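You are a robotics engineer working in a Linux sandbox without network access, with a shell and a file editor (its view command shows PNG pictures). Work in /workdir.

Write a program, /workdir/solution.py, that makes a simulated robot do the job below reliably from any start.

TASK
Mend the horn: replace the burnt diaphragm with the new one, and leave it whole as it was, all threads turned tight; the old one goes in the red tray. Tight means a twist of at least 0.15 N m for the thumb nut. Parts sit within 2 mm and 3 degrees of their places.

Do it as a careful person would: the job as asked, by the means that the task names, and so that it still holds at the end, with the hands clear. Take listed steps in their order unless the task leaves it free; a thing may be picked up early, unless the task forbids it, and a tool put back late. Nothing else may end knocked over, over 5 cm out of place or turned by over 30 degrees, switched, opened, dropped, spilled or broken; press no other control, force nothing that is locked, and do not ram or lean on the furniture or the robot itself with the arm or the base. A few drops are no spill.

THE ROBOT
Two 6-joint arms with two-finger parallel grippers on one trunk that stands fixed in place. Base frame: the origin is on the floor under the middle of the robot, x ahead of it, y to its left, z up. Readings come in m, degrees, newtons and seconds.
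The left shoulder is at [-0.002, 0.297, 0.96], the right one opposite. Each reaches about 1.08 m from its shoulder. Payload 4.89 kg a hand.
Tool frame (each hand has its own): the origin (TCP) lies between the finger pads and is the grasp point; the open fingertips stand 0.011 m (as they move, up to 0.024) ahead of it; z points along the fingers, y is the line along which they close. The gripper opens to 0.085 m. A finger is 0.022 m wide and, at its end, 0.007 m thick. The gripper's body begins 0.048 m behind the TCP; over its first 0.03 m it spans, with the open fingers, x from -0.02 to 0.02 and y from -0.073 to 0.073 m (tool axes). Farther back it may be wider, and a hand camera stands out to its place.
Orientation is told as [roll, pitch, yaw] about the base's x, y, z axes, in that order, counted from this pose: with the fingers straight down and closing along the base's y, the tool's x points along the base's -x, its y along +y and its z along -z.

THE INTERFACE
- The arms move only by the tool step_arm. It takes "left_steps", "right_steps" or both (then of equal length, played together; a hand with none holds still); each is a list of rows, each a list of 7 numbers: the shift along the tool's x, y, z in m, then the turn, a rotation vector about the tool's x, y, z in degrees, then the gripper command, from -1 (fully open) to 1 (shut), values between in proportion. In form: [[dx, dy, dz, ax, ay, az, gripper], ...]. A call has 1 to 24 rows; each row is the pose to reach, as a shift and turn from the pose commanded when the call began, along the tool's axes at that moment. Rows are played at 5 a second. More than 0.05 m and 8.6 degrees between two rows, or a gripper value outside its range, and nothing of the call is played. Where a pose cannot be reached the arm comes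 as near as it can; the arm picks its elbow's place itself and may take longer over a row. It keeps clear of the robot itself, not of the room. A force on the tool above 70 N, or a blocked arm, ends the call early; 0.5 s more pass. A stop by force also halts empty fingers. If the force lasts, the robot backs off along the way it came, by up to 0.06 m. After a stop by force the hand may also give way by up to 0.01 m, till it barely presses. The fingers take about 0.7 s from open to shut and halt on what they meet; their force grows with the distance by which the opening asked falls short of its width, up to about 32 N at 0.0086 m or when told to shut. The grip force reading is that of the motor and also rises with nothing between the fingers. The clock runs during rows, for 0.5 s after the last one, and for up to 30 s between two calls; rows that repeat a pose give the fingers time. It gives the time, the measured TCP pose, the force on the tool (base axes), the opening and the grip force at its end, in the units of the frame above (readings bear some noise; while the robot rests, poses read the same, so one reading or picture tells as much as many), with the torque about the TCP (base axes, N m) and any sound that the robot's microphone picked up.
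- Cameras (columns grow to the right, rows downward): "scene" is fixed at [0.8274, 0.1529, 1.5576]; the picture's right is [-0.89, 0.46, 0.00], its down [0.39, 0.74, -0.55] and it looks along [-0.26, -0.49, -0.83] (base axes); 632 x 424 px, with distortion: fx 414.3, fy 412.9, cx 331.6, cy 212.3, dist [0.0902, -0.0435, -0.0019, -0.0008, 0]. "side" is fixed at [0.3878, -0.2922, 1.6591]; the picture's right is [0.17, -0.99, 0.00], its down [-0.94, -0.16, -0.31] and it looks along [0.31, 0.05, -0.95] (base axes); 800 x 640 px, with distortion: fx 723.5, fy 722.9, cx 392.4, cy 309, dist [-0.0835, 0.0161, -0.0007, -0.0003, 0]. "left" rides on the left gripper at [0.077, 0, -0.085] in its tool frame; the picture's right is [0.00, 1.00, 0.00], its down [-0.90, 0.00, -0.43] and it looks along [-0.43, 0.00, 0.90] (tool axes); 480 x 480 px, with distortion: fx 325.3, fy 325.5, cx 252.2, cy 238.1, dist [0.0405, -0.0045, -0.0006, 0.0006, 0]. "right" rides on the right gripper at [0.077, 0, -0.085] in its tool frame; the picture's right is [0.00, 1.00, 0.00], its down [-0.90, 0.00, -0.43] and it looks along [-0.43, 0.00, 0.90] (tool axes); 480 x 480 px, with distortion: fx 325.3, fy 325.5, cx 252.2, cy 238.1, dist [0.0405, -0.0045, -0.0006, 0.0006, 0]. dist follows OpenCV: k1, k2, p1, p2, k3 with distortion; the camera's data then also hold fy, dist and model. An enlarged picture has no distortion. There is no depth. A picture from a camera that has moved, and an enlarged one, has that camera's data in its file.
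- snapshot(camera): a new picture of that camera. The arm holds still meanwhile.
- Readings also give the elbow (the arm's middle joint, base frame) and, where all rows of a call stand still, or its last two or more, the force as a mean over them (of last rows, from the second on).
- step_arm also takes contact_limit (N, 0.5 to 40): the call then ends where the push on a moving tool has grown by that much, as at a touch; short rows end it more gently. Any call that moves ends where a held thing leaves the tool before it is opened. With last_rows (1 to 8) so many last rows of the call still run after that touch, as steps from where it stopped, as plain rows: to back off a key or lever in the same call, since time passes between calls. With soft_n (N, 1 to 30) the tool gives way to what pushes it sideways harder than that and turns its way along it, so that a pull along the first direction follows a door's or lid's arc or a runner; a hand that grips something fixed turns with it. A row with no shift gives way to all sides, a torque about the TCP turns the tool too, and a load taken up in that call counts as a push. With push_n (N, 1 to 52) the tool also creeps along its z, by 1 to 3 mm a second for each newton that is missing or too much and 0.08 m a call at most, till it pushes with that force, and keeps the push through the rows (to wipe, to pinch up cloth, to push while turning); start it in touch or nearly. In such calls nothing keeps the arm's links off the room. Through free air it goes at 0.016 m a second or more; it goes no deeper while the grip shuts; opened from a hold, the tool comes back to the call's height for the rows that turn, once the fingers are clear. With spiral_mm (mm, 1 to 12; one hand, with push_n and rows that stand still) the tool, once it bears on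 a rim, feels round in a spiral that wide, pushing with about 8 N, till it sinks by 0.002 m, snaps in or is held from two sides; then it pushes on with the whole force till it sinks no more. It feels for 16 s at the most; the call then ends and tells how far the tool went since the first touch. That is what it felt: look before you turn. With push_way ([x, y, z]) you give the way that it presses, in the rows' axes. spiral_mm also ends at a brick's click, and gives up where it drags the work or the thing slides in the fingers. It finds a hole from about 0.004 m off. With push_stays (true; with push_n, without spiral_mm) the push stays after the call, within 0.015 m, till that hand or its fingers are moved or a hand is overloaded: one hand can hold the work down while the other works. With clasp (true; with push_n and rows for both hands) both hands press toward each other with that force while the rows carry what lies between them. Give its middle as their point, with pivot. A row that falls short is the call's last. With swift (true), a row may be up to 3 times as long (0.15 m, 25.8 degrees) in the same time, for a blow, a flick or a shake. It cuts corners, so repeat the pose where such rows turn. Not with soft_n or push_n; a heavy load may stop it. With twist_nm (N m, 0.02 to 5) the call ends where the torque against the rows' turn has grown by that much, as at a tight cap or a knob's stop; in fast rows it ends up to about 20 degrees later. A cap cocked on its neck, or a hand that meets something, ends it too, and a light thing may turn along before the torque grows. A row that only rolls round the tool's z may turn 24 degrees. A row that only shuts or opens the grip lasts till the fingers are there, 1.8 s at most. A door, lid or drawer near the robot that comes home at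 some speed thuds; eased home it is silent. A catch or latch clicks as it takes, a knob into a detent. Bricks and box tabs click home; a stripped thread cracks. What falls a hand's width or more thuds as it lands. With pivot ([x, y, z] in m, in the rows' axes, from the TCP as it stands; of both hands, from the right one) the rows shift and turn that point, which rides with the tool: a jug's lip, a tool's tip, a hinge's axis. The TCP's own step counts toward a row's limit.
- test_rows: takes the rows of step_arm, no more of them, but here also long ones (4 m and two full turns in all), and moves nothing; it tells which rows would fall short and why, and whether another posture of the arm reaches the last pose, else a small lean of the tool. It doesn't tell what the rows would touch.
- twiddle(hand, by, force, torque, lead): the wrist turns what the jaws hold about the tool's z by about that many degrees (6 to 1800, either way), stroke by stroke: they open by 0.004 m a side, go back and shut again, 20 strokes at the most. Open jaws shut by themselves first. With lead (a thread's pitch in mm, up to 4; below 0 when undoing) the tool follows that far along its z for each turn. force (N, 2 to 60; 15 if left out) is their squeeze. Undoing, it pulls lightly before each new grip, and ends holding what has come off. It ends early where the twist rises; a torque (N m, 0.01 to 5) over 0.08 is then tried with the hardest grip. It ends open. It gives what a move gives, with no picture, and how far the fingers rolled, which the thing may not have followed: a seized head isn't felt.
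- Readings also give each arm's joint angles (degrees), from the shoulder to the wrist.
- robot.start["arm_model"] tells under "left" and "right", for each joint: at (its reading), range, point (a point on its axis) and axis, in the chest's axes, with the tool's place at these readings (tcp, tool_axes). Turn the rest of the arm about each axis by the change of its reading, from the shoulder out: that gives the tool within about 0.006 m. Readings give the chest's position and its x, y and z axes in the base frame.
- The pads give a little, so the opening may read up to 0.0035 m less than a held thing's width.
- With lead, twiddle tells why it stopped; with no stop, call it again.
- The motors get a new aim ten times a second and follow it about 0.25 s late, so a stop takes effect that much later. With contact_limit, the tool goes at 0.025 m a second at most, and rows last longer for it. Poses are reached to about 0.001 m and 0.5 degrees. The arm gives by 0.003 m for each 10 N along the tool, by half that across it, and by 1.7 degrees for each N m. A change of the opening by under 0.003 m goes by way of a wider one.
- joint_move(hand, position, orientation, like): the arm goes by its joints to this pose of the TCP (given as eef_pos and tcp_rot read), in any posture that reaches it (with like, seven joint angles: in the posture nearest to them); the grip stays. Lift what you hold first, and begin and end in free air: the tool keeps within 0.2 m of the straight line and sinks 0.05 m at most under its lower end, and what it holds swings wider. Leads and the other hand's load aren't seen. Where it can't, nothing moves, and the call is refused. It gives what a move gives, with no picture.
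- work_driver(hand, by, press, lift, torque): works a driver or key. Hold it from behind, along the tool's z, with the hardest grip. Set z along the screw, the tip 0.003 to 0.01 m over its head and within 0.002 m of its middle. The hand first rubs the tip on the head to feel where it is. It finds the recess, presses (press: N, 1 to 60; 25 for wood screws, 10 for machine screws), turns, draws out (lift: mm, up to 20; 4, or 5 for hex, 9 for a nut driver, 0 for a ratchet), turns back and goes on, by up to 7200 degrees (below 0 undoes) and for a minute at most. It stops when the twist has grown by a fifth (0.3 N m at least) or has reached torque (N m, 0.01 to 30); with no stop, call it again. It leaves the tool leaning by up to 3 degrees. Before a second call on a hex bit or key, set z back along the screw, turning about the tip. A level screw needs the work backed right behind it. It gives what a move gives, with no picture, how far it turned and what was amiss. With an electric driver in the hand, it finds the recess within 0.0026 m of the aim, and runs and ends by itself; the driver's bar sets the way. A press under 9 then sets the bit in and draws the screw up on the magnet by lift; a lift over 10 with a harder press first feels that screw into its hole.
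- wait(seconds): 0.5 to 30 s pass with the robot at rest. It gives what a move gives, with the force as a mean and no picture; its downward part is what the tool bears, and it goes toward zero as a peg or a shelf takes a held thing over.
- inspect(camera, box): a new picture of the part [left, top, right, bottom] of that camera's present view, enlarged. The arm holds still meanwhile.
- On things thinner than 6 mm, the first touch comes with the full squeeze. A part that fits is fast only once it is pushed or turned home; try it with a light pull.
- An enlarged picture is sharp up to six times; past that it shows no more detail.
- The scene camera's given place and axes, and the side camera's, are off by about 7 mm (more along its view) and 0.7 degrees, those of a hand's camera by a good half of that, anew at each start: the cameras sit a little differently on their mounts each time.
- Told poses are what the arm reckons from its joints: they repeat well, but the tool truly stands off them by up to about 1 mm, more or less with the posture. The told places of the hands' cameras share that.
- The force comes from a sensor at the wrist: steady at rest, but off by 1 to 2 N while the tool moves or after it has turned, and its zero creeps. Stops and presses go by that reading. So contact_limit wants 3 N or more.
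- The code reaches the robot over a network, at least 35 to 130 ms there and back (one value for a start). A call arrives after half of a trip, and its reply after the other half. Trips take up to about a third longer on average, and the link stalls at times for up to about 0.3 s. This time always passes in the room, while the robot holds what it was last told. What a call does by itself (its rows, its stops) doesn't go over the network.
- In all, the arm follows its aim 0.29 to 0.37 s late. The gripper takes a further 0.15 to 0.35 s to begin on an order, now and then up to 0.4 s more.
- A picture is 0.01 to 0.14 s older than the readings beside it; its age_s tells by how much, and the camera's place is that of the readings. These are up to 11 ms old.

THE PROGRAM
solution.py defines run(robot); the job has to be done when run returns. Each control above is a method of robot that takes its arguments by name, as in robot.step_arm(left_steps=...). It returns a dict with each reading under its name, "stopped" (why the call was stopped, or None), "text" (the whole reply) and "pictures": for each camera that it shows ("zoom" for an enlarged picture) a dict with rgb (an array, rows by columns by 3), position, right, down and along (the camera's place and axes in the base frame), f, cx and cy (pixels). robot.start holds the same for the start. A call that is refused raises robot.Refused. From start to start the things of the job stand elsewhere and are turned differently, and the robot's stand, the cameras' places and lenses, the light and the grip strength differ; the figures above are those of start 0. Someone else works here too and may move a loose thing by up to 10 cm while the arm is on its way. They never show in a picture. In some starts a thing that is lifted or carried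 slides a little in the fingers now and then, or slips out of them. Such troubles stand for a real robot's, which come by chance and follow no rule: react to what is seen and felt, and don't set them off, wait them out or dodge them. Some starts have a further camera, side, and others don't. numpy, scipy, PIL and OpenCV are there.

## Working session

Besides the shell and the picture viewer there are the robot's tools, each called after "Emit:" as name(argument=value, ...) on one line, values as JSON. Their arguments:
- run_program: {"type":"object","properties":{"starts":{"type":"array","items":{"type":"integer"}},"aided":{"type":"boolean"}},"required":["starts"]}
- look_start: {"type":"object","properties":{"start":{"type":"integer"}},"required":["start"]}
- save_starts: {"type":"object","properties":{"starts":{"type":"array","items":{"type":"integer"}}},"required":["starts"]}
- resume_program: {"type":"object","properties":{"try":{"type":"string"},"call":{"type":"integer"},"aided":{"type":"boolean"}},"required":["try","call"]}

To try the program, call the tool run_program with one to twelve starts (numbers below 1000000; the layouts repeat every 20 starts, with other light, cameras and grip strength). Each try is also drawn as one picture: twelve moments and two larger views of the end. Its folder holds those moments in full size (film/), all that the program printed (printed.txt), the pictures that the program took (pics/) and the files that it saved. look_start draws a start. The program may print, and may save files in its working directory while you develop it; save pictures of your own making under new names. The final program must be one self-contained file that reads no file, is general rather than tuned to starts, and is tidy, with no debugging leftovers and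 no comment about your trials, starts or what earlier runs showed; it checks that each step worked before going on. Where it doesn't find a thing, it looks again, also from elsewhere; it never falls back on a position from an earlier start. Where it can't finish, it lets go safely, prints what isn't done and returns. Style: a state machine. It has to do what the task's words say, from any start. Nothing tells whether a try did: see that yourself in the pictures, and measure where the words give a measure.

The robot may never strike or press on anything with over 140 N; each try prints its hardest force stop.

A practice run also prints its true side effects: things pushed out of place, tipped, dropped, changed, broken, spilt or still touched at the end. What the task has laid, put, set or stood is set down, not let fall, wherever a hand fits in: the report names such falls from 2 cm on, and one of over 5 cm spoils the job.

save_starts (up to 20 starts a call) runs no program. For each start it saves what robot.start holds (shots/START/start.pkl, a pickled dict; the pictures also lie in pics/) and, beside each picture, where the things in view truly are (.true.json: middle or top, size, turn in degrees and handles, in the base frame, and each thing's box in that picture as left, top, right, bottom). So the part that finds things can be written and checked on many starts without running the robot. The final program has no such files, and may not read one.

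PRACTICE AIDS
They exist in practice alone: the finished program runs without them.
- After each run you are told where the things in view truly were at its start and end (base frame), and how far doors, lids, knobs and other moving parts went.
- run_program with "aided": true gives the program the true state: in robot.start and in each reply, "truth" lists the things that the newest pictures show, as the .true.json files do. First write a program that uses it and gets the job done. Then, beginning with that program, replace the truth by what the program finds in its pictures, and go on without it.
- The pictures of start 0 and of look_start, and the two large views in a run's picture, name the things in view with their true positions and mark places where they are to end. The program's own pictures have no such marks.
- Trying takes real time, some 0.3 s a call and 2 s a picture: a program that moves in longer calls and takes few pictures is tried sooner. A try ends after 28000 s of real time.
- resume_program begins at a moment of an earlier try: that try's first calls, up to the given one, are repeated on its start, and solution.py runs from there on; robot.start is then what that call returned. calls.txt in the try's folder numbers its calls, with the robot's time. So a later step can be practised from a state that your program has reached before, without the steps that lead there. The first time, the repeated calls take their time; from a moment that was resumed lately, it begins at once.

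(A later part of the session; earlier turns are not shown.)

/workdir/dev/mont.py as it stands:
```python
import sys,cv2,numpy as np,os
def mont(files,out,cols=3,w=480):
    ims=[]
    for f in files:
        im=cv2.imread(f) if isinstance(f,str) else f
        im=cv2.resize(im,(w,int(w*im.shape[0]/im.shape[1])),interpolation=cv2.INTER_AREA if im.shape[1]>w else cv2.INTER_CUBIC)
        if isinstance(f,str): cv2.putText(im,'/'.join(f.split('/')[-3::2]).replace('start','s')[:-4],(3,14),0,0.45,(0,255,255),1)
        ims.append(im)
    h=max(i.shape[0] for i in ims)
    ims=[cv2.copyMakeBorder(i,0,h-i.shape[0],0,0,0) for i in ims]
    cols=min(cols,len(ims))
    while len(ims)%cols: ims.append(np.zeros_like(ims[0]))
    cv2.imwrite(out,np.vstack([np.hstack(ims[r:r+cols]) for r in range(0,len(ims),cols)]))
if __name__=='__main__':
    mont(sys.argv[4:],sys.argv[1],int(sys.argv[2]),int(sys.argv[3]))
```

Emit:
run_program(starts=[65,67,70,71,72,73,75,76,77,78], aided=true)

```text
start 65: the program ran to its end; ended at 1158 s after 578 calls; force stops 0; side effects: none; picture: runs/028_start65/film.png
truly, at the start (base frame, m): horn driver middle [0.635, -0.188, 0.76], turned -77.0 degrees; new diaphragm middle [0.858, -0.059, 0.729], turned 66.0 degrees; back cover middle [0.635, -0.188, 0.794], turned -77.0 degrees; thumb nut middle [0.626, -0.147, 0.803], turned -77.0 degrees; thumb nut middle [0.644, -0.229, 0.803], turned -77.0 degrees; tray top [0.797, -0.442, 0.724], turned -63.0 degrees; electric cross screwdriver middle [0.717, 0.264, 0.879], turned 0.0 degrees; way bar (green end pushed in: it drives in; red: o middle [0.717, 0.259, 0.828], slid to 0.005 (shut -0.005, open 0.005); cross screwdriver middle [0.801, 0.265, 0.821], turned 0.0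 degrees; electric cross screwdriver shaft middle [0.717, 0.265, 0.775], turned to 0.0 degrees (shut 0.0, open 360.0); tool block middle [0.76, 0.265, 0.755], turned 0.0 degrees; dome tweeter middle [0.658, 0.362, 0.734], turned -90.0 degrees; red tray middle [0.797, -0.442, 0.732], turned -63.0 degrees; screw block middle [0.575, 0.41, 0.73], turned -90.0 degrees; square woofer middle [0.79, 0.422, 0.753], turned -85.0 degrees
truly, at the end (base frame, m): horn driver middle [0.634, -0.188, 0.76], turned -77.0 degrees; new diaphragm middle [0.635, -0.188, 0.787], turned -43.0 degrees; back cover middle [0.634, -0.188, 0.794], turned -77.0 degrees; thumb nut middle [0.625, -0.147, 0.803], turned -94.0 degrees; thumb nut middle [0.644, -0.229, 0.803], turned -117.0 degrees; burnt diaphragm middle [0.798, -0.441, 0.733], turned 114.0 degrees; tray top [0.799, -0.44, 0.724], turned -63.0 degrees; red tray middle [0.799, -0.44, 0.732], turned -63.0 degrees; electric cross screwdriver middle [0.717, 0.264, 0.879], turned 0.0 degrees
truly, parts that move: way bar (green end pushed in: it drives in; red: o slides from -5 (shut) to 5 (open) mm: 5 at the start, 5 to 5 on the way, 5 at the end; electric cross screwdriver shaft turns from 0 (shut) to 360 (open) degrees: 0 at the start, 0 to 0 on the way, 0 at the end
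While trying to set the first nut aside: CHAOS
While trying to set the cover aside: CHAOS
While trying to put the burnt diaphragm in the tray: the burnt diaphragm met something on its way down
While trying to put the burnt diaphragm in the tray: CHAOS
While trying to put the burnt diaphragm in the tray: the fingers met something beside the burnt diaphragm
While trying to put the burnt diaphragm in the tray: the fingers met something beside the burnt diaphragm
While trying to put the burnt diaphragm in the tray: the fingers met something beside the burnt diaphragm
While trying to seat the new diaphragm: CHAOS
While trying to start the first nut: CHAOS
While trying to start the first nut: CHAOS
While trying to start the first nut: stopped in row 12 (right hand): the held thing left the tool; the command
While trying to start the second nut: stopped in row 2 (right hand): the held thing left the tool; the command
The horn is mended.

start 67: the program ran to its end; ended at 1025 s after 473 calls; force stops 0; side effects: hd nut0 was dropped, not set down; hd nut1 was dropped, not set down; picture: runs/028_start67/film.png
truly, at the start (base frame, m): horn driver middle [0.662, -0.26, 0.76], turned -88.0 degrees; new diaphragm middle [0.607, -0.134, 0.729], turned 169.0 degrees; back cover middle [0.662, -0.26, 0.794], turned -88.0 degrees; thumb nut middle [0.661, -0.218, 0.803], turned -88.0 degrees; thumb nut middle [0.663, -0.302, 0.803], turned -88.0 degrees; tray top [0.7, -0.443, 0.724], turned -67.0 degrees; electric cross screwdriver middle [0.617, 0.264, 0.879], turned 0.0 degrees; way bar (green end pushed in: it drives in; red: o middle [0.617, 0.259, 0.828], slid to 0.005 (shut -0.005, open 0.005); cross screwdriver middle [0.701, 0.265, 0.821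], turned 0.0 degrees; electric cross screwdriver shaft middle [0.617, 0.264, 0.775], turned to 0.0 degrees (shut 0.0, open 360.0); red tray middle [0.7, -0.443, 0.732], turned -67.0 degrees; tool block middle [0.66, 0.265, 0.755], turned 0.0 degrees; woofer screw middle [0.475, 0.359, 0.742], turned -90.0 degrees
truly, at the end (base frame, m): horn driver middle [0.662, -0.26, 0.76], turned -89.0 degrees; new diaphragm middle [0.662, -0.261, 0.787], turned -82.0 degrees; back cover middle [0.662, -0.26, 0.794], turned -89.0 degrees; thumb nut middle [0.661, -0.218, 0.803], turned -116.0 degrees; thumb nut middle [0.663, -0.302, 0.803], turned -131.0 degrees; burnt diaphragm middle [0.7, -0.443, 0.733], turned 166.0 degrees; tray top [0.7, -0.443, 0.724], turned -67.0 degrees; leaflet middle [0.902, -0.162, 0.853], turned -94.0 degrees; red tray middle [0.7, -0.443, 0.732], turned -67.0 degrees; electric cross screwdriver middle [0.617, 0.264, 0.879], turned 0.0 degrees; woofer screw middle [0.475, 0.427, 0.742], turned -90.0 degrees; woofer screw middle [0.475, 0.393, 0.742], turned -90.0 degrees; woofer screw middle [0.475, 0.359, 0.742], turned -90.0 degrees; way bar (green end pushed in: it drives in; red: o middle [0.617, 0.259, 0.828], slid to 0.005 (shut -0.005, open 0.005); bass port middle [0.48, 0.532, 0.746], turned -90.0 degrees; screw block middle [0.475, 0.41, 0.73], turned -90.0 degrees
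truly, parts that move: way bar (green end pushed in: it drives in; red: o slides from -5 (shut) to 5 (open) mm: 5 at the start, 5 to 5 on the way, 5 at the end; electric cross screwdriver shaft turns from 0 (shut) to 360 (open) degrees: 0 at the start, 0 to 0 on the way, 0 at the end
While trying to set the first nut aside: CHAOS
While trying to set the second nut aside: CHAOS
While trying to seat the new diaphragm: CHAOS
While trying to seat the cover: CHAOS
While trying to start the first nut: CHAOS
While trying to start the first nut: CHAOS
The horn is mended.

start 70: the program ran to its end; ended at 872 s after 415 calls; force stops 0; side effects: hd nut1 was dropped, not set down; hd nut0 was dropped, not set down; hd cover was dropped, not set down; picture: runs/028_start70/film.png
truly, at the start (base frame, m): horn driver middle [0.593, -0.287, 0.76], turned -95.0 degrees; new diaphragm middle [0.735, -0.361, 0.729], turned 54.0 degrees; back cover middle [0.593, -0.287, 0.794], turned -95.0 degrees; thumb nut middle [0.597, -0.245, 0.803], turned -95.0 degrees; thumb nut middle [0.59, -0.329, 0.803], turned -95.0 degrees; tray top [0.702, -0.49, 0.724], turned -62.0 degrees; electric cross screwdriver middle [0.667, 0.214, 0.879], turned 0.0 degrees; way bar (green end pushed in: it drives in; red: o middle [0.667, 0.209, 0.828], slid to 0.005 (shut -0.005, open 0.005); red tray middle [0.702, -0.49, 0.732], turned -62.0 degrees; electric cross screwdriver shaft middle [0.667, 0.215, 0.775], turned to 0.0 degrees (shut 0.0, open 360.0); cross screwdriver middle [0.751, 0.215, 0.821], turned 0.0 degrees; tool block middle [0.71, 0.215, 0.755], turned 0.0 degrees
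truly, at the end (base frame, m): horn driver middle [0.593, -0.287, 0.76], turned -95.0 degrees; new diaphragm middle [0.594, -0.288, 0.787], turned 147.0 degrees; back cover middle [0.593, -0.287, 0.794], turned -95.0 degrees; thumb nut middle [0.597, -0.246, 0.803], turned -101.0 degrees; thumb nut middle [0.59, -0.329, 0.803], turned -23.0 degrees; burnt diaphragm middle [0.702, -0.49, 0.733], turned -134.0 degrees; tray top [0.702, -0.49, 0.724], turned -62.0 degrees; red tray middle [0.702, -0.49, 0.732], turned -62.0 degrees; bass port middle [0.53, 0.482, 0.746], turned -90.0 degrees; leaflet middle [0.952, -0.33, 0.853], turned -92.0 degrees; electric cross screwdriver middle [0.667, 0.214, 0.879], turned 0.0 degrees; bass port middle [0.53, 0.55, 0.746], turned -90.0 degrees; screw block middle [0.525, 0.36, 0.73], turned -90.0 degrees
truly, parts that move: way bar (green end pushed in: it drives in; red: o slides from -5 (shut) to 5 (open) mm: 5 at the start, 5 to 5 on the way, 5 at the end; electric cross screwdriver shaft turns from 0 (shut) to 360 (open) degrees: 0 at the start, 0 to 0 on the way, 0 at the end
While trying to set the first nut aside: CHAOS
While trying to set the second nut aside: CHAOS
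While trying to set the cover aside: CHAOS
While trying to put the burnt diaphragm in the tray: CHAOS
While trying to start the first nut: CHAOS
While trying to start the first nut: CHAOS
The horn is mended.

start 71: the program ran to its end; ended at 959 s after 472 calls; force stops 0; side effects: none; picture: runs/028_start71/film.png
truly, at the start (base frame, m): horn driver middle [0.774, -0.223, 0.76], turned -32.0 degrees; new diaphragm middle [0.729, -0.025, 0.729], turned 110.0 degrees; back cover middle [0.774, -0.223, 0.794], turned -32.0 degrees; thumb nut middle [0.738, -0.201, 0.803], turned -32.0 degrees; thumb nut middle [0.809, -0.245, 0.803], turned -32.0 degrees; tray top [0.692, -0.422, 0.724], turned -71.0 degrees; electric cross screwdriver middle [0.767, 0.164, 0.879], turned 0.0 degrees; way bar (green end pushed in: it drives in; red: o middle [0.767, 0.159, 0.828], slid to 0.005 (shut -0.005, open 0.005); woofer screw middle [0.625, 0.259, 0.742], turned -90.0 degrees; electric cross screwdriver shaft middle [0.767, 0.165, 0.775], turned to 0.0 degrees (shut 0.0, open 360.0); woofer screw middle [0.625, 0.293, 0.742], turned -90.0 degrees; cross screwdriver middle [0.851, 0.165, 0.821], turned 0.0 degrees; dome tweeter middle [0.708, 0.262, 0.734], turned -90.0 degrees; screw block middle [0.625, 0.31, 0.73], turned -90.0 degrees; woofer screw middle [0.625, 0.327, 0.742], turned -90.0 degrees; tool block middle [0.81, 0.165, 0.755], turned 0.0 degrees
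truly, at the end (base frame, m): horn driver middle [0.774, -0.223, 0.76], turned -32.0 degrees; new diaphragm middle [0.774, -0.223, 0.787], turned 11.0 degrees; back cover middle [0.774, -0.224, 0.794], turned -32.0 degrees; thumb nut middle [0.738, -0.201, 0.803], turned 59.0 degrees; thumb nut middle [0.81, -0.245, 0.803], turned 92.0 degrees; burnt diaphragm middle [0.691, -0.423, 0.733], turned -12.0 degrees; tray top [0.692, -0.422, 0.724], turned -71.0 degrees; leaflet middle [1.054, -0.28, 0.853], turned -80.0 degrees; red tray middle [0.692, -0.422, 0.732], turned -71.0 degrees; electric cross screwdriver middle [0.767, 0.164, 0.879], turned 0.0 degrees; way bar (green end pushed in: it drives in; red: o middle [0.767, 0.159, 0.828], slid to 0.005 (shut -0.005, open 0.005); cross screwdriver middle [0.851, 0.165, 0.821], turned 0.0 degrees
truly, parts that move: way bar (green end pushed in: it drives in; red: o slides from -5 (shut) to 5 (open) mm: 5 at the start, 5 to 5 on the way, 5 at the end; electric cross screwdriver shaft turns from 0 (shut) to 360 (open) degrees: 0 at the start, 0 to 0 on the way, 0 at the end
While trying to set the first nut aside: CHAOS
While trying to set the first nut aside: CHAOS
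While trying to set the second nut aside: CHAOS
While trying to set the second nut aside: CHAOS
While trying to seat the new diaphragm: CHAOS
While trying to seat the new diaphragm: CHAOS
The horn is mended.

start 72: the program ran to its end; ended at 862 s after 413 calls; force stops 0; side effects: none; picture: runs/028_start72/film.png
truly, at the start (base frame, m): horn driver middle [0.772, -0.271, 0.76], turned -71.0 degrees; new diaphragm middle [0.815, 0.066, 0.729], turned 111.0 degrees; back cover middle [0.772, -0.271, 0.794], turned -71.0 degrees; thumb nut middle [0.759, -0.231, 0.803], turned -71.0 degrees; thumb nut middle [0.785, -0.311, 0.803], turned -71.0 degrees; tray top [0.71, -0.504, 0.724], turned -72.0 degrees; electric cross screwdriver middle [0.717, 0.214, 0.879], turned 0.0 degrees; way bar (green end pushed in: it drives in; red: o middle [0.717, 0.209, 0.828], slid to 0.005 (shut -0.005, open 0.005); cross screwdriver middle [0.801, 0.215, 0.821], turned 0.0 degrees; electric cross screwdriver shaft middle [0.717, 0.214, 0.775], turned to 0.0 degrees (shut 0.0, open 360.0); tool block middle [0.76, 0.215, 0.755], turned 0.0 degrees; red tray middle [0.71, -0.504, 0.732], turned -72.0 degrees; woofer screw middle [0.575, 0.309, 0.742], turned -90.0 degrees; dome tweeter middle [0.658, 0.312, 0.734], turned -90.0 degrees; woofer screw middle [0.575, 0.343, 0.742], turned -90.0 degrees; screw block middle [0.575, 0.36, 0.73], turned -90.0 degrees
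truly, at the end (base frame, m): horn driver middle [0.772, -0.271, 0.76], turned -72.0 degrees; new diaphragm middle [0.772, -0.271, 0.787], turned 9.0 degrees; back cover middle [0.772, -0.27, 0.794], turned -71.0 degrees; thumb nut middle [0.759, -0.231, 0.803], turned -98.0 degrees; thumb nut middle [0.785, -0.311, 0.803], turned -102.0 degrees; burnt diaphragm middle [0.71, -0.505, 0.733], turned -19.0 degrees; tray top [0.71, -0.504, 0.724], turned -72.0 degrees; leaflet middle [1.007, -0.299, 0.853], turned -93.0 degrees; red tray middle [0.71, -0.504, 0.732], turned -72.0 degrees; bass port middle [0.58, 0.482, 0.746], turned -90.0 degrees; woofer screw middle [0.575, 0.411, 0.742], turned -90.0 degrees; woofer screw middle [0.575, 0.377, 0.742], turned -90.0 degrees; woofer screw middle [0.575, 0.343, 0.742], turned -90.0 degrees
truly, parts that move: way bar (green end pushed in: it drives in; red: o slides from -5 (shut) to 5 (open) mm: 5 at the start, 5 to 5 on the way, 5 at the end; electric cross screwdriver shaft turns from 0 (shut) to 360 (open) degrees: 0 at the start, 0 to 0 on the way, 0 at the end
While trying to set the cover aside: CHAOS
While trying to seat the cover: CHAOS
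While trying to start the first nut: the fingers missed the thumb nut 1
While trying to start the first nut: CHAOS
While trying to start the first nut: the thumb nut 1 sits on its stud
The horn is mended.

start 73: the program ran to its end; ended at 1089 s after 563 calls; force stops 0; side effects: none; picture: runs/028_start73/film.png
truly, at the start (base frame, m): horn driver middle [0.773, -0.308, 0.76], turned -78.0 degrees; new diaphragm middle [0.83, -0.156, 0.729], turned -154.0 degrees; back cover middle [0.773, -0.308, 0.794], turned -78.0 degrees; thumb nut middle [0.764, -0.267, 0.803], turned -78.0 degrees; thumb nut middle [0.781, -0.349, 0.803], turned -78.0 degrees; tray top [0.862, -0.497, 0.724], turned -79.0 degrees; electric cross screwdriver middle [0.767, 0.164, 0.879], turned 0.0 degrees; way bar (green end pushed in: it drives in; red: o middle [0.767, 0.159, 0.828], slid to 0.005 (shut -0.005, open 0.005); electric cross screwdriver shaft middle [0.767, 0.165, 0.775], turned to 0.0 degrees (shut 0.0, open 360.0); cross screwdriver middle [0.851, 0.165, 0.821], turned 0.0 degrees; tool block middle [0.81, 0.165, 0.755], turned 0.0 degrees; woofer screw middle [0.625, 0.259, 0.742], turned -90.0 degrees; dome tweeter middle [0.708, 0.262, 0.734], turned -90.0 degrees; woofer screw middle [0.625, 0.293, 0.742], turned -90.0 degrees; screw block middle [0.625, 0.31, 0.73], turned -90.0 degrees; woofer screw middle [0.625, 0.327, 0.742], turned -90.0 degrees
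truly, at the end (base frame, m): horn driver middle [0.773, -0.308, 0.76], turned -78.0 degrees; new diaphragm middle [0.774, -0.308, 0.787], turned 123.0 degrees; back cover middle [0.774, -0.308, 0.794], turned -79.0 degrees; thumb nut middle [0.765, -0.267, 0.803], turned 102.0 degrees; thumb nut middle [0.782, -0.349, 0.803], turned 16.0 degrees; burnt diaphragm middle [0.862, -0.497, 0.733], turned -14.0 degrees; tray top [0.862, -0.497, 0.724], turned -79.0 degrees; red tray middle [0.862, -0.497, 0.732], turned -79.0 degrees; leaflet middle [1.092, -0.319, 0.853], turned -84.0 degrees
truly, parts that move: way bar (green end pushed in: it drives in; red: o slides from -5 (shut) to 5 (open) mm: 5 at the start, 5 to 5 on the way, 5 at the end; electric cross screwdriver shaft turns from 0 (shut) to 360 (open) degrees: 0 at the start, 0 to 0 on the way, 0 at the end
While trying to set the first nut aside: CHAOS
While trying to set the second nut aside: CHAOS
While trying to set the cover aside: CHAOS
While trying to set the cover aside: CHAOS
While trying to seat the cover: CHAOS
While trying to seat the cover: CHAOS
While trying to seat the cover: the back cover does not go into its seat
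While trying to seat the cover: stopped in row 7 (right hand): the held thing left the tool; the commanded pos
The horn is mended.

start 75: the program ran to its end; ended at 565 s after 255 calls; force stops 0; side effects: hd burnt was dropped, not set down; picture: runs/028_start75/film.png
truly, at the start (base frame, m): horn driver middle [0.565, -0.288, 0.76], turned -115.0 degrees; new diaphragm middle [0.74, -0.15, 0.729], turned -153.0 degrees; back cover middle [0.565, -0.288, 0.794], turned -115.0 degrees; thumb nut middle [0.582, -0.25, 0.803], turned -115.0 degrees; thumb nut middle [0.547, -0.326, 0.803], turned -115.0 degrees; tray top [0.636, -0.503, 0.724], turned -68.0 degrees; red tray middle [0.636, -0.503, 0.732], turned -68.0 degrees; electric cross screwdriver middle [0.667, 0.164, 0.879], turned 0.0 degrees; way bar (green end pushed in: it drives in; red: o middle [0.667, 0.159, 0.828], slid to 0.005 (shut -0.005, open 0.005); cross screwdriver middle [0.751, 0.165, 0.821], turned 0.0 degrees; electric cross screwdriver shaft middle [0.667, 0.165, 0.775], turned to 0.0 degrees (shut 0.0, open 360.0); tool block middle [0.71, 0.165, 0.755], turned 0.0 degrees
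truly, at the end (base frame, m): horn driver middle [0.565, -0.288, 0.76], turned -115.0 degrees; new diaphragm middle [0.74, -0.15, 0.729], turned -153.0 degrees; back cover middle [0.589, -0.104, 0.731], turned -162.0 degrees; thumb nut middle [0.678, -0.327, 0.736], turned 140.0 degrees; thumb nut middle [0.501, -0.428, 0.736], turned 77.0 degrees; burnt diaphragm middle [0.589, -0.485, 0.733], turned -47.0 degrees; tray top [0.619, -0.494, 0.724], turned -69.0 degrees; red tray middle [0.619, -0.494, 0.732], turned -69.0 degrees; leaflet middle [0.949, -0.326, 0.853], turned -76.0 degrees
truly, parts that move: way bar (green end pushed in: it drives in; red: o slides from -5 (shut) to 5 (open) mm: 5 at the start, 5 to 5 on the way, 5 at the end; electric cross screwdriver shaft turns from 0 (shut) to 360 (open) degrees: 0 at the start, 0 to 0 on the way, 0 at the end
While trying to set the second nut aside: CHAOS
While trying to put the burnt diaphragm in the tray: CHAOS
While trying to put the burnt diaphragm in the tray: the fingers met something beside the burnt diaphragm
While trying to put the burnt diaphragm in the tray: the fingers met something beside the burnt diaphragm
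While trying to put the burnt diaphragm in the tray: the fingers met something beside the burnt diaphragm
While trying to put the burnt diaphragm in the tray: the fingers met something beside the burnt diaphragm
While trying to put the burnt diaphragm in the tray: the fingers met something beside the burnt diaphragm
While trying to put the burnt diaphragm in the tray: the fingers met something beside the burnt diaphragm
While trying to put the burnt diaphragm in the tray: the fingers missed the burnt diaphragm
Not done: put the burnt diaphragm in the tray; seat the new diaphragm; seat the cover; start the first nut; ti

start 76: the program ran to its end; ended at 965 s after 474 calls; force stops 0; side effects: none; picture: runs/028_start76/film.png
truly, at the start (base frame, m): horn driver middle [0.737, -0.218, 0.76], turned -140.0 degrees; new diaphragm middle [0.693, -0.008, 0.729], turned -55.0 degrees; back cover middle [0.737, -0.218, 0.794], turned -140.0 degrees; thumb nut middle [0.769, -0.191, 0.803], turned -140.0 degrees; thumb nut middle [0.704, -0.245, 0.803], turned -140.0 degrees; tray top [0.67, -0.502, 0.724], turned -64.0 degrees; electric cross screwdriver middle [0.717, 0.214, 0.879], turned 0.0 degrees; way bar (green end pushed in: it drives in; red: o middle [0.717, 0.209, 0.828], slid to 0.005 (shut -0.005, open 0.005); cross screwdriver middle [0.801, 0.215, 0.821], turned 0.0 degrees; red tray middle [0.67, -0.502, 0.732], turned -64.0 degrees; tool block middle [0.76, 0.215, 0.755], turned 0.0 degrees; woofer screw middle [0.575, 0.309, 0.742], turned -90.0 degrees; dome tweeter middle [0.658, 0.312, 0.734], turned -90.0 degrees; woofer screw middle [0.575, 0.343, 0.742], turned -90.0 degrees; screw block middle [0.575, 0.36, 0.73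], turned -90.0 degrees
truly, at the end (base frame, m): horn driver middle [0.737, -0.217, 0.76], turned -140.0 degrees; new diaphragm middle [0.737, -0.217, 0.787], turned -11.0 degrees; back cover middle [0.736, -0.217, 0.794], turned -140.0 degrees; thumb nut middle [0.769, -0.19, 0.803], turned -174.0 degrees; thumb nut middle [0.705, -0.244, 0.803], turned -4.0 degrees; burnt diaphragm middle [0.669, -0.503, 0.733], turned 160.0 degrees; tray top [0.67, -0.502, 0.724], turned -64.0 degrees; leaflet middle [0.986, -0.24, 0.853], turned -88.0 degrees; red tray middle [0.67, -0.502, 0.732], turned -64.0 degrees; woofer screw middle [0.575, 0.343, 0.742], turned -90.0 degrees
truly, parts that move: way bar (green end pushed in: it drives in; red: o slides from -5 (shut) to 5 (open) mm: 5 at the start, 5 to 5 on the way, 5 at the end; electric cross screwdriver shaft turns from 0 (shut) to 360 (open) degrees: 0 at the start, 0 to 0 on the way, 0 at the end
While trying to set the first nut aside: CHAOS
While trying to set the second nut aside: CHAOS
While trying to set the cover aside: CHAOS
While trying to set the cover aside: CHAOS
While trying to set the cover aside: CHAOS
While trying to seat the new diaphragm: CHAOS
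The horn is mended.

start 77: the program ran to its end; ended at 1018 s after 493 calls; force stops 0; side effects: none; picture: runs/028_start77/film.png
truly, at the start (base frame, m): horn driver middle [0.796, -0.232, 0.76], turned -62.0 degrees; new diaphragm middle [0.822, -0.039, 0.729], turned -82.0 degrees; back cover middle [0.796, -0.232, 0.794], turned -62.0 degrees; thumb nut middle [0.777, -0.195, 0.803], turned -62.0 degrees; thumb nut middle [0.816, -0.269, 0.803], turned -62.0 degrees; tray top [0.85, -0.502, 0.724], turned -76.0 degrees; electric cross screwdriver middle [0.767, 0.214, 0.879], turned 0.0 degrees; way bar (green end pushed in: it drives in; red: o middle [0.767, 0.209, 0.828], slid to 0.005 (shut -0.005, open 0.005); electric cross screwdriver shaft middle [0.767, 0.215, 0.775], turned to 0.0 degrees (shut 0.0, open 360.0); woofer screw middle [0.625, 0.309, 0.742], turned -90.0 degrees; cross screwdriver middle [0.851, 0.215, 0.821], turned 0.0 degrees; woofer screw middle [0.625, 0.343, 0.742], turned -90.0 degrees; dome tweeter middle [0.708, 0.312, 0.734], turned -90.0 degrees; tool block middle [0.81, 0.215, 0.755], turned 0.0 degrees; woofer screw middle [0.625, 0.377, 0.742], turned -90.0 degrees; screw block middle [0.625, 0.36, 0.73], turned -90.0 degrees
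truly, at the end (base frame, m): horn driver middle [0.797, -0.232, 0.76], turned -63.0 degrees; new diaphragm middle [0.797, -0.232, 0.787], turned -108.0 degrees; back cover middle [0.797, -0.232, 0.794], turned -62.0 degrees; thumb nut middle [0.777, -0.195, 0.803], turned -85.0 degrees; thumb nut middle [0.816, -0.269, 0.803], turned -157.0 degrees; burnt diaphragm middle [0.85, -0.503, 0.733], turned -15.0 degrees; tray top [0.85, -0.502, 0.724], turned -76.0 degrees; leaflet middle [1.085, -0.356, 0.853], turned -95.0 degrees; red tray middle [0.85, -0.502, 0.732], turned -76.0 degrees
truly, parts that move: way bar (green end pushed in: it drives in; red: o slides from -5 (shut) to 5 (open) mm: 5 at the start, 5 to 5 on the way, 5 at the end; electric cross screwdriver shaft turns from 0 (shut) to 360 (open) degrees: 0 at the start, 0 to 0 on the way, 0 at the end
While trying to seat the new diaphragm: CHAOS
While trying to seat the new diaphragm: CHAOS
While trying to seat the cover: CHAOS
While trying to seat the cover: CHAOS
While trying to start the first nut: CHAOS
While trying to start the first nut: CHAOS
The horn is mended.

start 78: the program ran to its end; ended at 1093 s after 536 calls; force stops 0; side effects: none; picture: runs/028_start78/film.png
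truly, at the start (base frame, m): horn driver middle [0.782, -0.201, 0.76], turned -101.0 degrees; new diaphragm middle [0.69, -0.007, 0.729], turned -71.0 degrees; back cover middle [0.782, -0.201, 0.794], turned -101.0 degrees; thumb nut middle [0.79, -0.16, 0.803], turned -101.0 degrees; thumb nut middle [0.774, -0.242, 0.803], turned -101.0 degrees; tray top [0.929, -0.423, 0.724], turned -80.0 degrees; electric cross screwdriver middle [0.817, 0.264, 0.879], turned 0.0 degrees; way bar (green end pushed in: it drives in; red: o middle [0.817, 0.259, 0.828], slid to 0.005 (shut -0.005, open 0.005); electric cross screwdriver shaft middle [0.817, 0.264, 0.775], turned to 0.0 degrees (shut 0.0, open 360.0); cross screwdriver middle [0.901, 0.265, 0.821], turned 0.0 degrees; woofer screw middle [0.675, 0.359, 0.742], turned -90.0 degrees; tool block middle [0.86, 0.265, 0.755], turned 0.0 degrees; woofer screw middle [0.675, 0.393, 0.742], turned -90.0 degrees; dome tweeter middle [0.758, 0.362, 0.734], turned -90.0 degrees; screw block middle [0.675, 0.41, 0.73], turned -90.0 degrees; red tray middle [0.929, -0.423, 0.732], turned -80.0 degrees
truly, at the end (base frame, m): horn driver middle [0.782, -0.201, 0.76], turned -101.0 degrees; new diaphragm middle [0.783, -0.201, 0.787], turned -8.0 degrees; back cover middle [0.783, -0.201, 0.794], turned -102.0 degrees; thumb nut middle [0.791, -0.16, 0.803], turned 128.0 degrees; thumb nut middle [0.774, -0.242, 0.803], turned 118.0 degrees; burnt diaphragm middle [0.929, -0.423, 0.733], turned 165.0 degrees; tray top [0.929, -0.422, 0.724], turned -80.0 degrees; red tray middle [0.929, -0.422, 0.732], turned -80.0 degrees; leaflet middle [1.13, -0.303, 0.853], turned -82.0 degrees
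truly, parts that move: way bar (green end pushed in: it drives in; red: o slides from -5 (shut) to 5 (open) mm: 5 at the start, 5 to 5 on the way, 5 at the end; electric cross screwdriver shaft turns from 0 (shut) to 360 (open) degrees: 0 at the start, 0 to 0 on the way, 0 at the end
While trying to set the first nut aside: CHAOS
While trying to set the first nut aside: stopped in row 4 (right hand): the held thing left the tool; the comm
While trying to set the second nut aside: CHAOS
While trying to set the second nut aside: CHAOS
While trying to set the cover aside: CHAOS
While trying to put the burnt diaphragm in the tray: CHAOS
While trying to start the first nut: CHAOS
While trying to start the first nut: stopped in row 5 (right hand): the held thing left the tool; the commande
While trying to start the second nut: stopped in row 2 (right hand): the held thing left the tool; the command
The horn is mended.
```

```bash
cd /workdir; sed -n '/== 10/,/== 11/p' runs/028_start65/log.txt | cut -c1-240 | head -70; echo ------; sed -n '/== 10/,$p' runs/028_start75/log.txt | cut -c1-240 | head -50
```

```text
== 10 put the burnt diaphragm in the tray t=305.6 calls=121
   tray (796.2 -442.7 720.1|0.0 0.0 y-62.7) 
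   hold burnt diaphragm expected (-0.0 0.0 28.4|-0.0 -0.0 y-0.0) tight (-0.3 0.3 28.1|-0.0 -0.0 y-0.0) 0.90 free (-0.3 0.3 28.0|-0.2 -0.3 y0.0) 0.89 
       #10
   lay burnt diaphragm cost 0.00 (795.8 -442.9 752.2|0.0 0.0 y-11.7) -> (796.2 -442.7 724.1|0.0 -0.0 y-11.7) 
While trying to put the burnt diaphragm in the tray: the burnt diaphragm met something on its way down
   REPLY stopped in row 8 (right hand): the force on the tool changed by as much as was asked; the commanded pose now lies on the row's line, as far along as the tool got (796.7 -442.9 767.3|-0.2 0.0 y-12.0) 0.00 calls 129 
== 10 put the burnt diaphragm in the tray t=317.1 calls=129
   LOST burnt diaphragm at (796.7 -442.9 767.3|-0.2 0.0 y-12.0) 0.00 
   LOCATE burnt diaphragm at [ 798. -437.  740.] 0.03 -> middle [ 797.5 -437.9  732.9] tilt 2 dir -120 match 0.00 #11 TRUE [([0.797, -0.437, 0.733], 0, -2.0)]
   support [0.54 0.59 0.54] 0.5440031 0.9167091 
   grip burnt diaphragm (797.7 -437.6 723.4|1.7 -1.0 y-12.0) cost 3.50 (797.2 -438.4 751.8|1.7 -1.0 y-15.0) in hand (0.0 0.0 28.4|0.0 0.0 y-3.0) 46.00 
   measure burnt diaphragm (797.5 -437.1 724.0|-0.1 -0.2 y-12.0) 1.00 #12
   grip burnt diaphragm (797.5 -437.1 724.0|-0.1 -0.2 y-12.0) cost 0.33 (797.3 -437.1 752.4|-0.1 -0.2 y-10.2) in hand (0.0 0.0 28.4|0.0 0.0 y1.8) 46.00 
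   CHAOS drop of burnt diaphragm at (797.3 -437.1 880.1|-0.1 -0.2 y-10.2)
   SOUND 150 heard: thud
While trying to put the burnt diaphragm in the tray: CHAOS
   REPLY None (797.4 -437.2 879.7|-0.3 -0.1 y-10.2) 0.00 calls 151 
== 10 put the burnt diaphragm in the tray t=358.4 calls=151
   LOST burnt diaphragm at (797.4 -437.2 879.7|-0.3 -0.1 y-10.2) 0.00 
   LOCATE burnt diaphragm at [ 783. -470.  740.] 0.03 -> middle [ 786.4 -465.6  733.3] tilt 2 dir 180 match 0.00 #13 TRUE [([0.786, -0.464, 0.733], 0, 1.0)]
   support [0.55 0.53 0.54] 0.54061425 0.88074 
   grip burnt diaphragm (786.7 -465.6 723.8|-0.0 -2.0 y-12.0) cost 17.50 (785.7 -465.6 752.2|-0.0 -2.0 y30.0) in hand (0.0 -0.0 28.4|0.0 0.0 y42.0) 46.00 
   measure burnt diaphragm (786.2 -464.3 724.0|-0.2 -0.2 y-12.0) 1.00 #14
   grip burnt diaphragm (786.2 -464.3 724.0|-0.2 -0.2 y-12.0) cost 10.76 (786.1 -464.2 752.5|-0.2 -0.2 y32.1) in hand (0.0 0.0 28.4|0.0 0.0 y44.1) 46.00 
   MET [-0.11438593 -0.1916627  -5.82585846] t: 389.0 | left_eef_pos: [0.4005, 0.4197, 1.15] | left_tcp_rot: [0.0, 0.0, 0.0] | left_ft_force: [-0.5, -0.8, -0.7] | left_ft_torque: [0.11, -0.07, -0.02] | left_grip_width: 0.0853 | left_finger_
While trying to put the burnt diaphragm in the tray: the fingers met something beside the burnt diaphragm
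   REPLY None (786.3 -464.2 797.5|-0.1 -0.3 y32.2) 0.06 calls 169 
== 10 put the burnt diaphragm in the tray t=390.3 calls=169
   LOCATE burnt diaphragm at [ 783. -470.  740.] 0.03 -> middle [ 786.6 -465.4  732.9] tilt 1 dir 132 match 0.00 #15 TRUE [([0.787, -0.464, 0.733], 0, 1.0)]
   support [0.56 0.58 0.57] 0.5734646 0.8854769 
   grip burnt diaphragm (786.7 -465.6 723.4|-0.7 -0.6 y-12.0) cost 24.83 (786.3 -465.2 751.8|-0.7 -0.6 y-153.3) in hand (0.0 0.0 28.4|0.0 0.0 y-141.3) 46.00 
   measure burnt diaphragm (786.3 -465.4 724.0|-0.2 0.0 y-12.0) 1.00 #16
   grip burnt diaphragm (786.3 -465.4 724.0|-0.2 0.0 y-12.0) cost 23.25 (786.3 -465.3 752.5|-0.2 0.0 y-153.9) in hand (-0.0 0.0 28.4|0.0 0.0 y-141.9) 46.00 
   MET [ 0.51089414 -0.07871929 -5.91852401] t: 422.4 | left_eef_pos: [0.4006, 0.4196, 1.15] | left_tcp_rot: [0.0, 0.0, 0.0] | left_ft_force: [0.1, -0.7, -0.5] | left_ft_torque: [0.1, 0.03, -0.01] | left_grip_width: 0.0853 | left_finger_for
While trying to put the burnt diaphragm in the tray: the fingers met something beside the burnt diaphragm
   REPLY None (786.4 -464.7 797.4|0.1 0.0 y-154.0) 0.06 calls 186 
== 10 put the burnt diaphragm in the tray t=423.7 calls=186
   LOCATE burnt diaphragm at [ 783. -469.  740.] 0.03 -> middle [ 786.9 -465.8  733.9] tilt 1 dir 132 match 0.00 #17 TRUE [([0.787, -0.465, 0.733], 0, 1.0)]
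   support [0.54 0.56 0.52] 0.5426229 0.87329274 
   grip burnt diaphragm (787.0 -466.0 724.4|-0.7 -0.6 y-12.0) cost 26.54 (790.5 -459.8 752.8|-0.7 -0.6 y-123.3) in hand (-7.0 0.0 28.4|0.0 0.0 y-111.3) 46.00 
   measure burnt diaphragm (787.0 -465.4 724.2|-0.2 -0.1 y-12.0) 1.00 #18
   grip burnt diaphragm (787.0 -465.4 724.2|-0.2 -0.1 y-12.0) cost 17.16 (786.9 -465.4 752.7|-0.2 -0.1 y4.6) in hand (0.0 0.0 28.4|0.0 0.0 y16.6) 46.00 
   MET [ 0.26038024 -0.24213981 -5.42318956] t: 462.5 | left_eef_pos: [0.4006, 0.4196, 1.15] | left_tcp_rot: [0.0, 0.0, 0.0] | left_ft_force: [-0.3, -1.3, -0.3] | left_ft_torque: [0.18, -0.04, -0.01] | left_grip_width: 0.0853 | left_finger_
While trying to put the burnt diaphragm in the tray: the fingers met something beside the burnt diaphragm
   REPLY None (786.7 -465.4 797.7|-0.4 -0.0 y4.8) 0.06 calls 205 
== 10 put the burnt diaphragm in the tray t=463.8 calls=205
   LOCATE burnt diaphragm at [ 784. -469.  740.] 0.03 -> middle [ 786.8 -466.1  732.9] tilt 0 dir 0 match 0.00 #19 TRUE [([0.787, -0.465, 0.733], 0, 1.0)]
   support [0.57 0.57 0.58] 0.57361805 0.88570386 
   grip burnt diaphragm (786.8 -466.1 723.4|0.0 0.0 y-12.0) cost 27.56 (790.3 -460.0 751.8|0.0 0.0 y60.0) in hand (7.0 -0.0 28.4|0.0 0.0 y72.0) 46.00 
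   measure burnt diaphragm (786.8 -464.8 723.6|0.0 0.0 y-12.0) 1.00 #20
   grip burnt diaphragm (786.8 -464.8 723.6|0.0 0.0 y-12.0) cost 25.17 (790.8 -459.1 752.1|0.0 0.0 y-124.8) in hand (-7.0 -0.0 28.4|0.0 0.0 y-112.8) 46.00 
   tray (798.2 -440.9 720.1|0.0 0.0 y-62.6) 
   hold burnt diaphragm expected (-7.0 -0.0 28.4|0.0 0.0 y-112.8) tight (-7.5 0.5 28.4|0.0 0.0 y-112.8) 0.91 free (-7.9 0.5 28.7|-0.1 -0.4 y-112.8) 0.92 
       #21
   lay burnt diaphragm cost 0.00 (790.7 -439.9 752.5|0.0 0.0 y-11.5) -> (798.2 -440.9 724.1|0.0 0.0 y101.2) 
   touch -0.10 xy off [ 0.3 -0.1] [-0.3, -0.4, 0.9] 
   measure burnt diaphragm (797.8 -441.1 724.0|0.0 0.0 y101.1) 1.00 #22
   tray (798.1 -441.1 720.1|0.0 0.0 y-62.6) 
   measure burnt diaphragm (797.9 -441.6 723.8|0.0 0.0 y101.1) 1.00 #23
== 11 seat the new diaphragm t=529.5 calls=243
------
== 10 put the burnt diaphragm in the tray t=295.9 calls=121
   CHAOS drop of burnt diaphragm at (662.8 -508.5 899.8|0.0 0.0 y-20.4)
   SOUND 123 heard: thud
While trying to put the burnt diaphragm in the tray: CHAOS
   REPLY None (663.2 -508.2 899.4|0.0 0.3 y-20.3) 0.00 calls 124 
== 10 put the burnt diaphragm in the tray t=304.0 calls=124
   LOST burnt diaphragm at (663.2 -508.2 899.4|0.0 0.3 y-20.3) 0.00 
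   LOCATE burnt diaphragm at [ 608. -497.  740.] 0.03 -> middle [ 610.6 -494.3  733.6] tilt 2 dir -170 match 0.00 #11 TRUE [([0.609, -0.495, 0.733], 0, -44.0)]
   support [0.51 0.51 0.52] 0.51485753 0.6033834 
   grip burnt diaphragm (610.9 -494.2 724.1|0.4 -2.1 y159.7) cost 4.34 (609.9 -494.4 752.5|0.4 -2.1 y10.0) in hand (-0.0 0.0 28.4|0.0 0.0 y-149.7) 46.00 
   measure burnt diaphragm (609.3 -494.3 723.5|-0.1 -0.1 y159.7) 0.97 #12
   grip burnt diaphragm (609.3 -494.3 723.5|-0.1 -0.1 y159.7) cost 4.39 (609.2 -494.2 752.0|-0.1 -0.1 y12.6) in hand (-0.0 0.0 28.4|0.0 0.0 y-147.1) 46.00 
   MET [-0.16867477 -0.2140009  -6.11619557] t: 333.5 | left_eef_pos: [0.3995, 0.4192, 1.1495] | left_tcp_rot: [0.0, 0.0, 0.0] | left_ft_force: [-0.1, 0.3, 0.5] | left_ft_torque: [-0.05, -0.02, 0.0] | left_grip_width: 0.0853 | left_finger_f
While trying to put the burnt diaphragm in the tray: the fingers met something beside the burnt diaphragm
   REPLY None (609.1 -494.3 797.4|-0.2 -0.3 y12.6) 0.06 calls 142 
== 10 put the burnt diaphragm in the tray t=334.8 calls=142
   LOCATE burnt diaphragm at [ 609. -495.  740.] 0.03 -> middle [ 610.4 -494.3  734.7] tilt 4 dir -30 match 0.00 #13 TRUE [([0.609, -0.495, 0.733], 0, -44.0)]
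   support [0.5  0.47 0.48] 0.48420832 0.6029412 
   grip burnt diaphragm (609.9 -494.0 725.2|1.8 3.2 y159.7) cost 18.34 (611.5 -494.9 753.6|1.8 3.2 y-149.8) in hand (0.0 -0.0 28.4|0.0 0.0 y50.5) 46.00 
   measure burnt diaphragm (609.2 -494.5 723.6|0.1 0.0 y159.7) 1.00 #14
   grip burnt diaphragm (609.2 -494.5 723.6|0.1 0.0 y159.7) cost 12.89 (609.2 -494.6 752.1|0.1 0.0 y-148.0) in hand (-0.0 -0.0 28.4|0.0 0.0 y52.3) 46.00 
   MET [-0.3129774   0.04829315 -5.83406568] t: 366.0 | left_eef_pos: [0.3995, 0.4192, 1.1495] | left_tcp_rot: [0.0, 0.0, 0.0] | left_ft_force: [-0.2, 0.2, 0.5] | left_ft_torque: [-0.04, -0.01, 0.0] | left_grip_width: 0.0853 | left_finger_f
While trying to put the burnt diaphragm in the tray: the fingers met something beside the burnt diaphragm
   REPLY None (608.9 -494.5 796.6|0.1 0.1 y-147.9) 0.06 calls 159 
== 10 put the burnt diaphragm in the tray t=367.4 calls=159
   LOCATE burnt diaphragm at [ 615. -494.  740.] 0.03 -> middle [ 610.  -494.4  733.1] tilt 0 dir -114 match 0.00 #15 TRUE [([0.609, -0.495, 0.733], 0, -44.0)]
   support [0.55 0.56 0.52] 0.5482739 0.62697035 
   grip burnt diaphragm (610.0 -494.4 723.6|0.2 -0.1 y159.7) cost 20.33 (610.0 -494.5 752.1|0.2 -0.1 y-174.0) in hand (0.0 0.0 28.4|0.0 0.0 y26.3) 46.00 
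   measure burnt diaphragm (609.4 -494.5 723.4|-0.1 -0.1 y159.7) 1.00 #16
   grip burnt diaphragm (609.4 -494.5 723.4|-0.1 -0.1 y159.7) cost 19.64 (609.4 -494.5 751.8|-0.1 -0.1 y39.5) in hand (-0.0 0.0 28.4|0.0 0.0 y-120.1) 46.00 
   MET [-0.5816313  -0.2408732  -5.76917249] t: 411.0 | left_eef_pos: [0.3995, 0.4192, 1.1495] | left_tcp_rot: [0.0, 0.0, 0.0] | left_ft_force: [0.2, 0.8, 0.1] | left_ft_torque: [-0.1, 0.03, 0.01] | left_grip_width: 0.0853 | left_finger_for
While trying to put the burnt diaphragm in the tray: the fingers met something beside the burnt diaphragm
   REPLY None (609.0 -494.4 797.3|-0.2 -0.1 y39.4) 0.06 calls 179 
== 10 put the burnt diaphragm in the tray t=412.4 calls=179
   LOCATE burnt diaphragm at [ 608. -496.  740.] 0.03 -> middle [ 610.2 -494.   733.6] tilt 2 dir 170 match 0.00 #17 TRUE [([0.609, -0.495, 0.733], 0, -44.0)]
   support [0.51 0.52 0.51] 0.5124309 0.6010962 
   grip burnt diaphragm (610.6 -494.1 724.1|-0.4 -2.1 y159.7) cost 22.79 (609.6 -493.9 752.5|-0.4 -2.1 y-175.0) in hand (-0.0 -0.0 28.4|0.0 0.0 y25.3) 46.00 
   measure burnt diaphragm (609.4 -494.4 723.5|-0.1 -0.2 y159.7) 1.00 #18
   grip burnt diaphragm (609.4 -494.4 723.5|-0.1 -0.2 y159.7) cost 74.43 (609.3 -494.4 751.9|-0.1 -0.2 y9.6) in hand (-0.0 0.0 28.4|0.0 0.0 y-150.1) 46.00 
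   MET [-0.18813802 -0.37508454 -6.18985851] t: 452.5 | left_eef_pos: [0.3995, 0.4192, 1.1495] | left_tcp_rot: [0.0, 0.0, 0.0] | left_ft_force: [-0.2, 0.6, 0.2] | left_ft_torque: [-0.08, -0.04, 0.0] | left_grip_width: 0.0853 | left_finger_f
While trying to put the burnt diaphragm in the tray: the fingers met something beside the burnt diaphragm
   REPLY None (608.9 -494.5 796.8|-0.2 -0.3 y9.9) 0.06 calls 199 
== 10 put the burnt diaphragm in the tray t=453.9 calls=199
   LOCATE burnt diaphragm at [ 609. -497.  740.] 0.03 -> middle [ 610.5 -493.8  735.1] tilt 2 dir -170 match 0.00 #19 TRUE [([0.609, -0.495, 0.733], 0, -44.0)]
   support [0.51 0.5  0.48] 0.49783295 0.5999899 
   grip burnt diaphragm (610.9 -493.7 725.6|0.4 -2.1 y159.7) cost 49.29 (616.4 -496.3 754.3|0.4 -2.1 y-20.0) in hand (7.0 0.0 28.4|0.0 0.0 y-179.7) 46.00 
   measure burnt diaphragm (609.8 -494.3 723.8|-0.1 -0.2 y159.7) 1.00 #20
   grip burnt diaphragm (609.8 -494.3 723.8|-0.1 -0.2 y159.7) cost 57.30 (613.1 -488.2 752.3|-0.1 -0.2 y-119.6) in hand (-7.0 0.0 28.4|0.0 0.0 y80.7) 46.00 
   MET [ 0.13871874 -0.4052392  -9.90067899] t: 489.6 | left_eef_pos: [0.3995, 0.4192, 1.1495] | left_tcp_rot: [0.0, 0.0, 0.0] | left_ft_force: [0.3, 0.5, 0.8] | left_ft_torque: [-0.06, 0.04, 0.01] | left_grip_width: 0.0853 | left_finger_fo
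While trying to put the burnt diaphragm in the tray: the fingers met something beside the burnt diaphragm
```

```bash
cd /workdir; python3 dev/mont.py pics/m.png 1 1440 runs/028_start65/loc_013.jpg runs/028_start75/loc_011.jpg; ls runs/028_start65/pics | sed -n '30,60p' | tr '\n' ' '; grep -i -A12 '"red tray"\|"tray' shots/5/*/*scene*.true.json shots/5/*scene*.true.json 2>/dev/null | head -60
```

```text
066_right.png 069_zoom.json 069_zoom.png 071_zoom.json 071_zoom.png 073_zoom.json 073_zoom.png 074_right.json 074_right.png 078_zoom.json 078_zoom.png 107_right.json 107_right.png 110_zoom.json 110_zoom.png 118_zoom.json 118_zoom.png 122_zoom.json 122_zoom.png 134_right.json 134_right.png 137_zoom.json 137_zoom.png 139_zoom.json 139_zoom.png 141_zoom.json 141_zoom.png 142_right.json 142_right.png 146_zoom.json 146_zoom.png shots/5/pics/000_scene.true.json:{"time_s": 0.0, "things": [{"name": "horn driver", "centre": [0.635, -0.188, 0.76], "size": [0.156, 0.156, 0.081], "yaw": -77.0, "tilt": 0, "foot_top_z": [0.72, 0.801], "box": [294, 203, 357, 247]}, {"name": "new diaphragm", "centre": [0.858, -0.059, 0.729], "size": [0.046, 0.046, 0.019], "yaw": 66.0, "tilt": 0, "foot_top_z": [0.72, 0.739], "box": [420, 224, 440, 242]}, {"name": "back cover", "centre": [0.635, -0.188, 0.794], "size": [0.102, 0.102, 0.022], "yaw": -77.0, "tilt": 0, "foot_top_z": [0.783, 0.805], "box": [303, 189, 346, 223]}, {"name": "thumb nut", "centre": [0.626, -0.147, 0.803], "size": [0.024, 0.024, 0.032], "yaw": -77.0, "tilt": 0, "foot_top_z": [0.787, 0.819], "box": [328, 180, 337, 195]}, {"name": "thumb nut", "centre": [0.644, -0.229, 0.803], "size": [0.024, 0.024, 0.032], "yaw": -77.0, "tilt": 0, "foot_top_z": [0.787, 0.819], "box": [311, 204, 322, 219]}, {"name": "tray", "top": [0.797, -0.442, 0.724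], "size": [0.114, 0.094], "yaw": -63.0}, {"name": "electric cross screwdriver", "centre": [0.717, 0.264, 0.879], "size": [0.042, 0.042, 0.134], "yaw": 0.0, "tilt": 0, "foot_top_z": [0.812, 0.946], "box": [443, 68, 474, 119]}, {"name": "way bar (green end pushed in: it drives in; red: o", "centre": [0.717, 0.259, 0.828], "moves": "slides", "axis": [0.0, -1.0, -0.01], "now": 0.005, "shut_open": [-0.005, 0.005], "box": [445, 113, 452, 119]}, {"name": "cross screwdriver", "centre": [0.801, 0.265, 0.821], "size": [0.032, 0.028, 0.19], "yaw": 0.0, "tilt": 1, "foot_top_z": [0.726, 0.916], "box": [475, 92, 496, 136]}, {"name": "electric cross screwdriver shaft", "centre": [0.717, 0.265, 0.775], "moves": "turns", "axis": [0.0, -0.01, 1.0], "pivot": [0.718, 0.265, 0.726], "now": 0.0, "shut_open": [0.0, 360.0]}, {"name": "tool block", "centre": [0.76, 0.265, 0.755], "size": [0.19, 0.07, 0.07], "yaw": 0.0, "tilt": 0, "foot_top_z": [0.72, 0.79], "box": [422, 110, 502, 169]}, {"name": "red tray", "centre": [0.797, -0.442, 0.732], "size": [0.12, 0.1, 0.025], "yaw": -63.0, "tilt": 0, "foot_top_z": [0.72, 0.745], "box": [274, 303, 336, 373]}, {"name": "dome tweeter", "centre": [0.658, 0.362, 0.734], "size": [0.04, 0.04, 0.028], "yaw": -90.0, "tilt": 0, "foot_top_z": [0.72, 0.748], "box": [437, 109, 447, 113]}]}
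```

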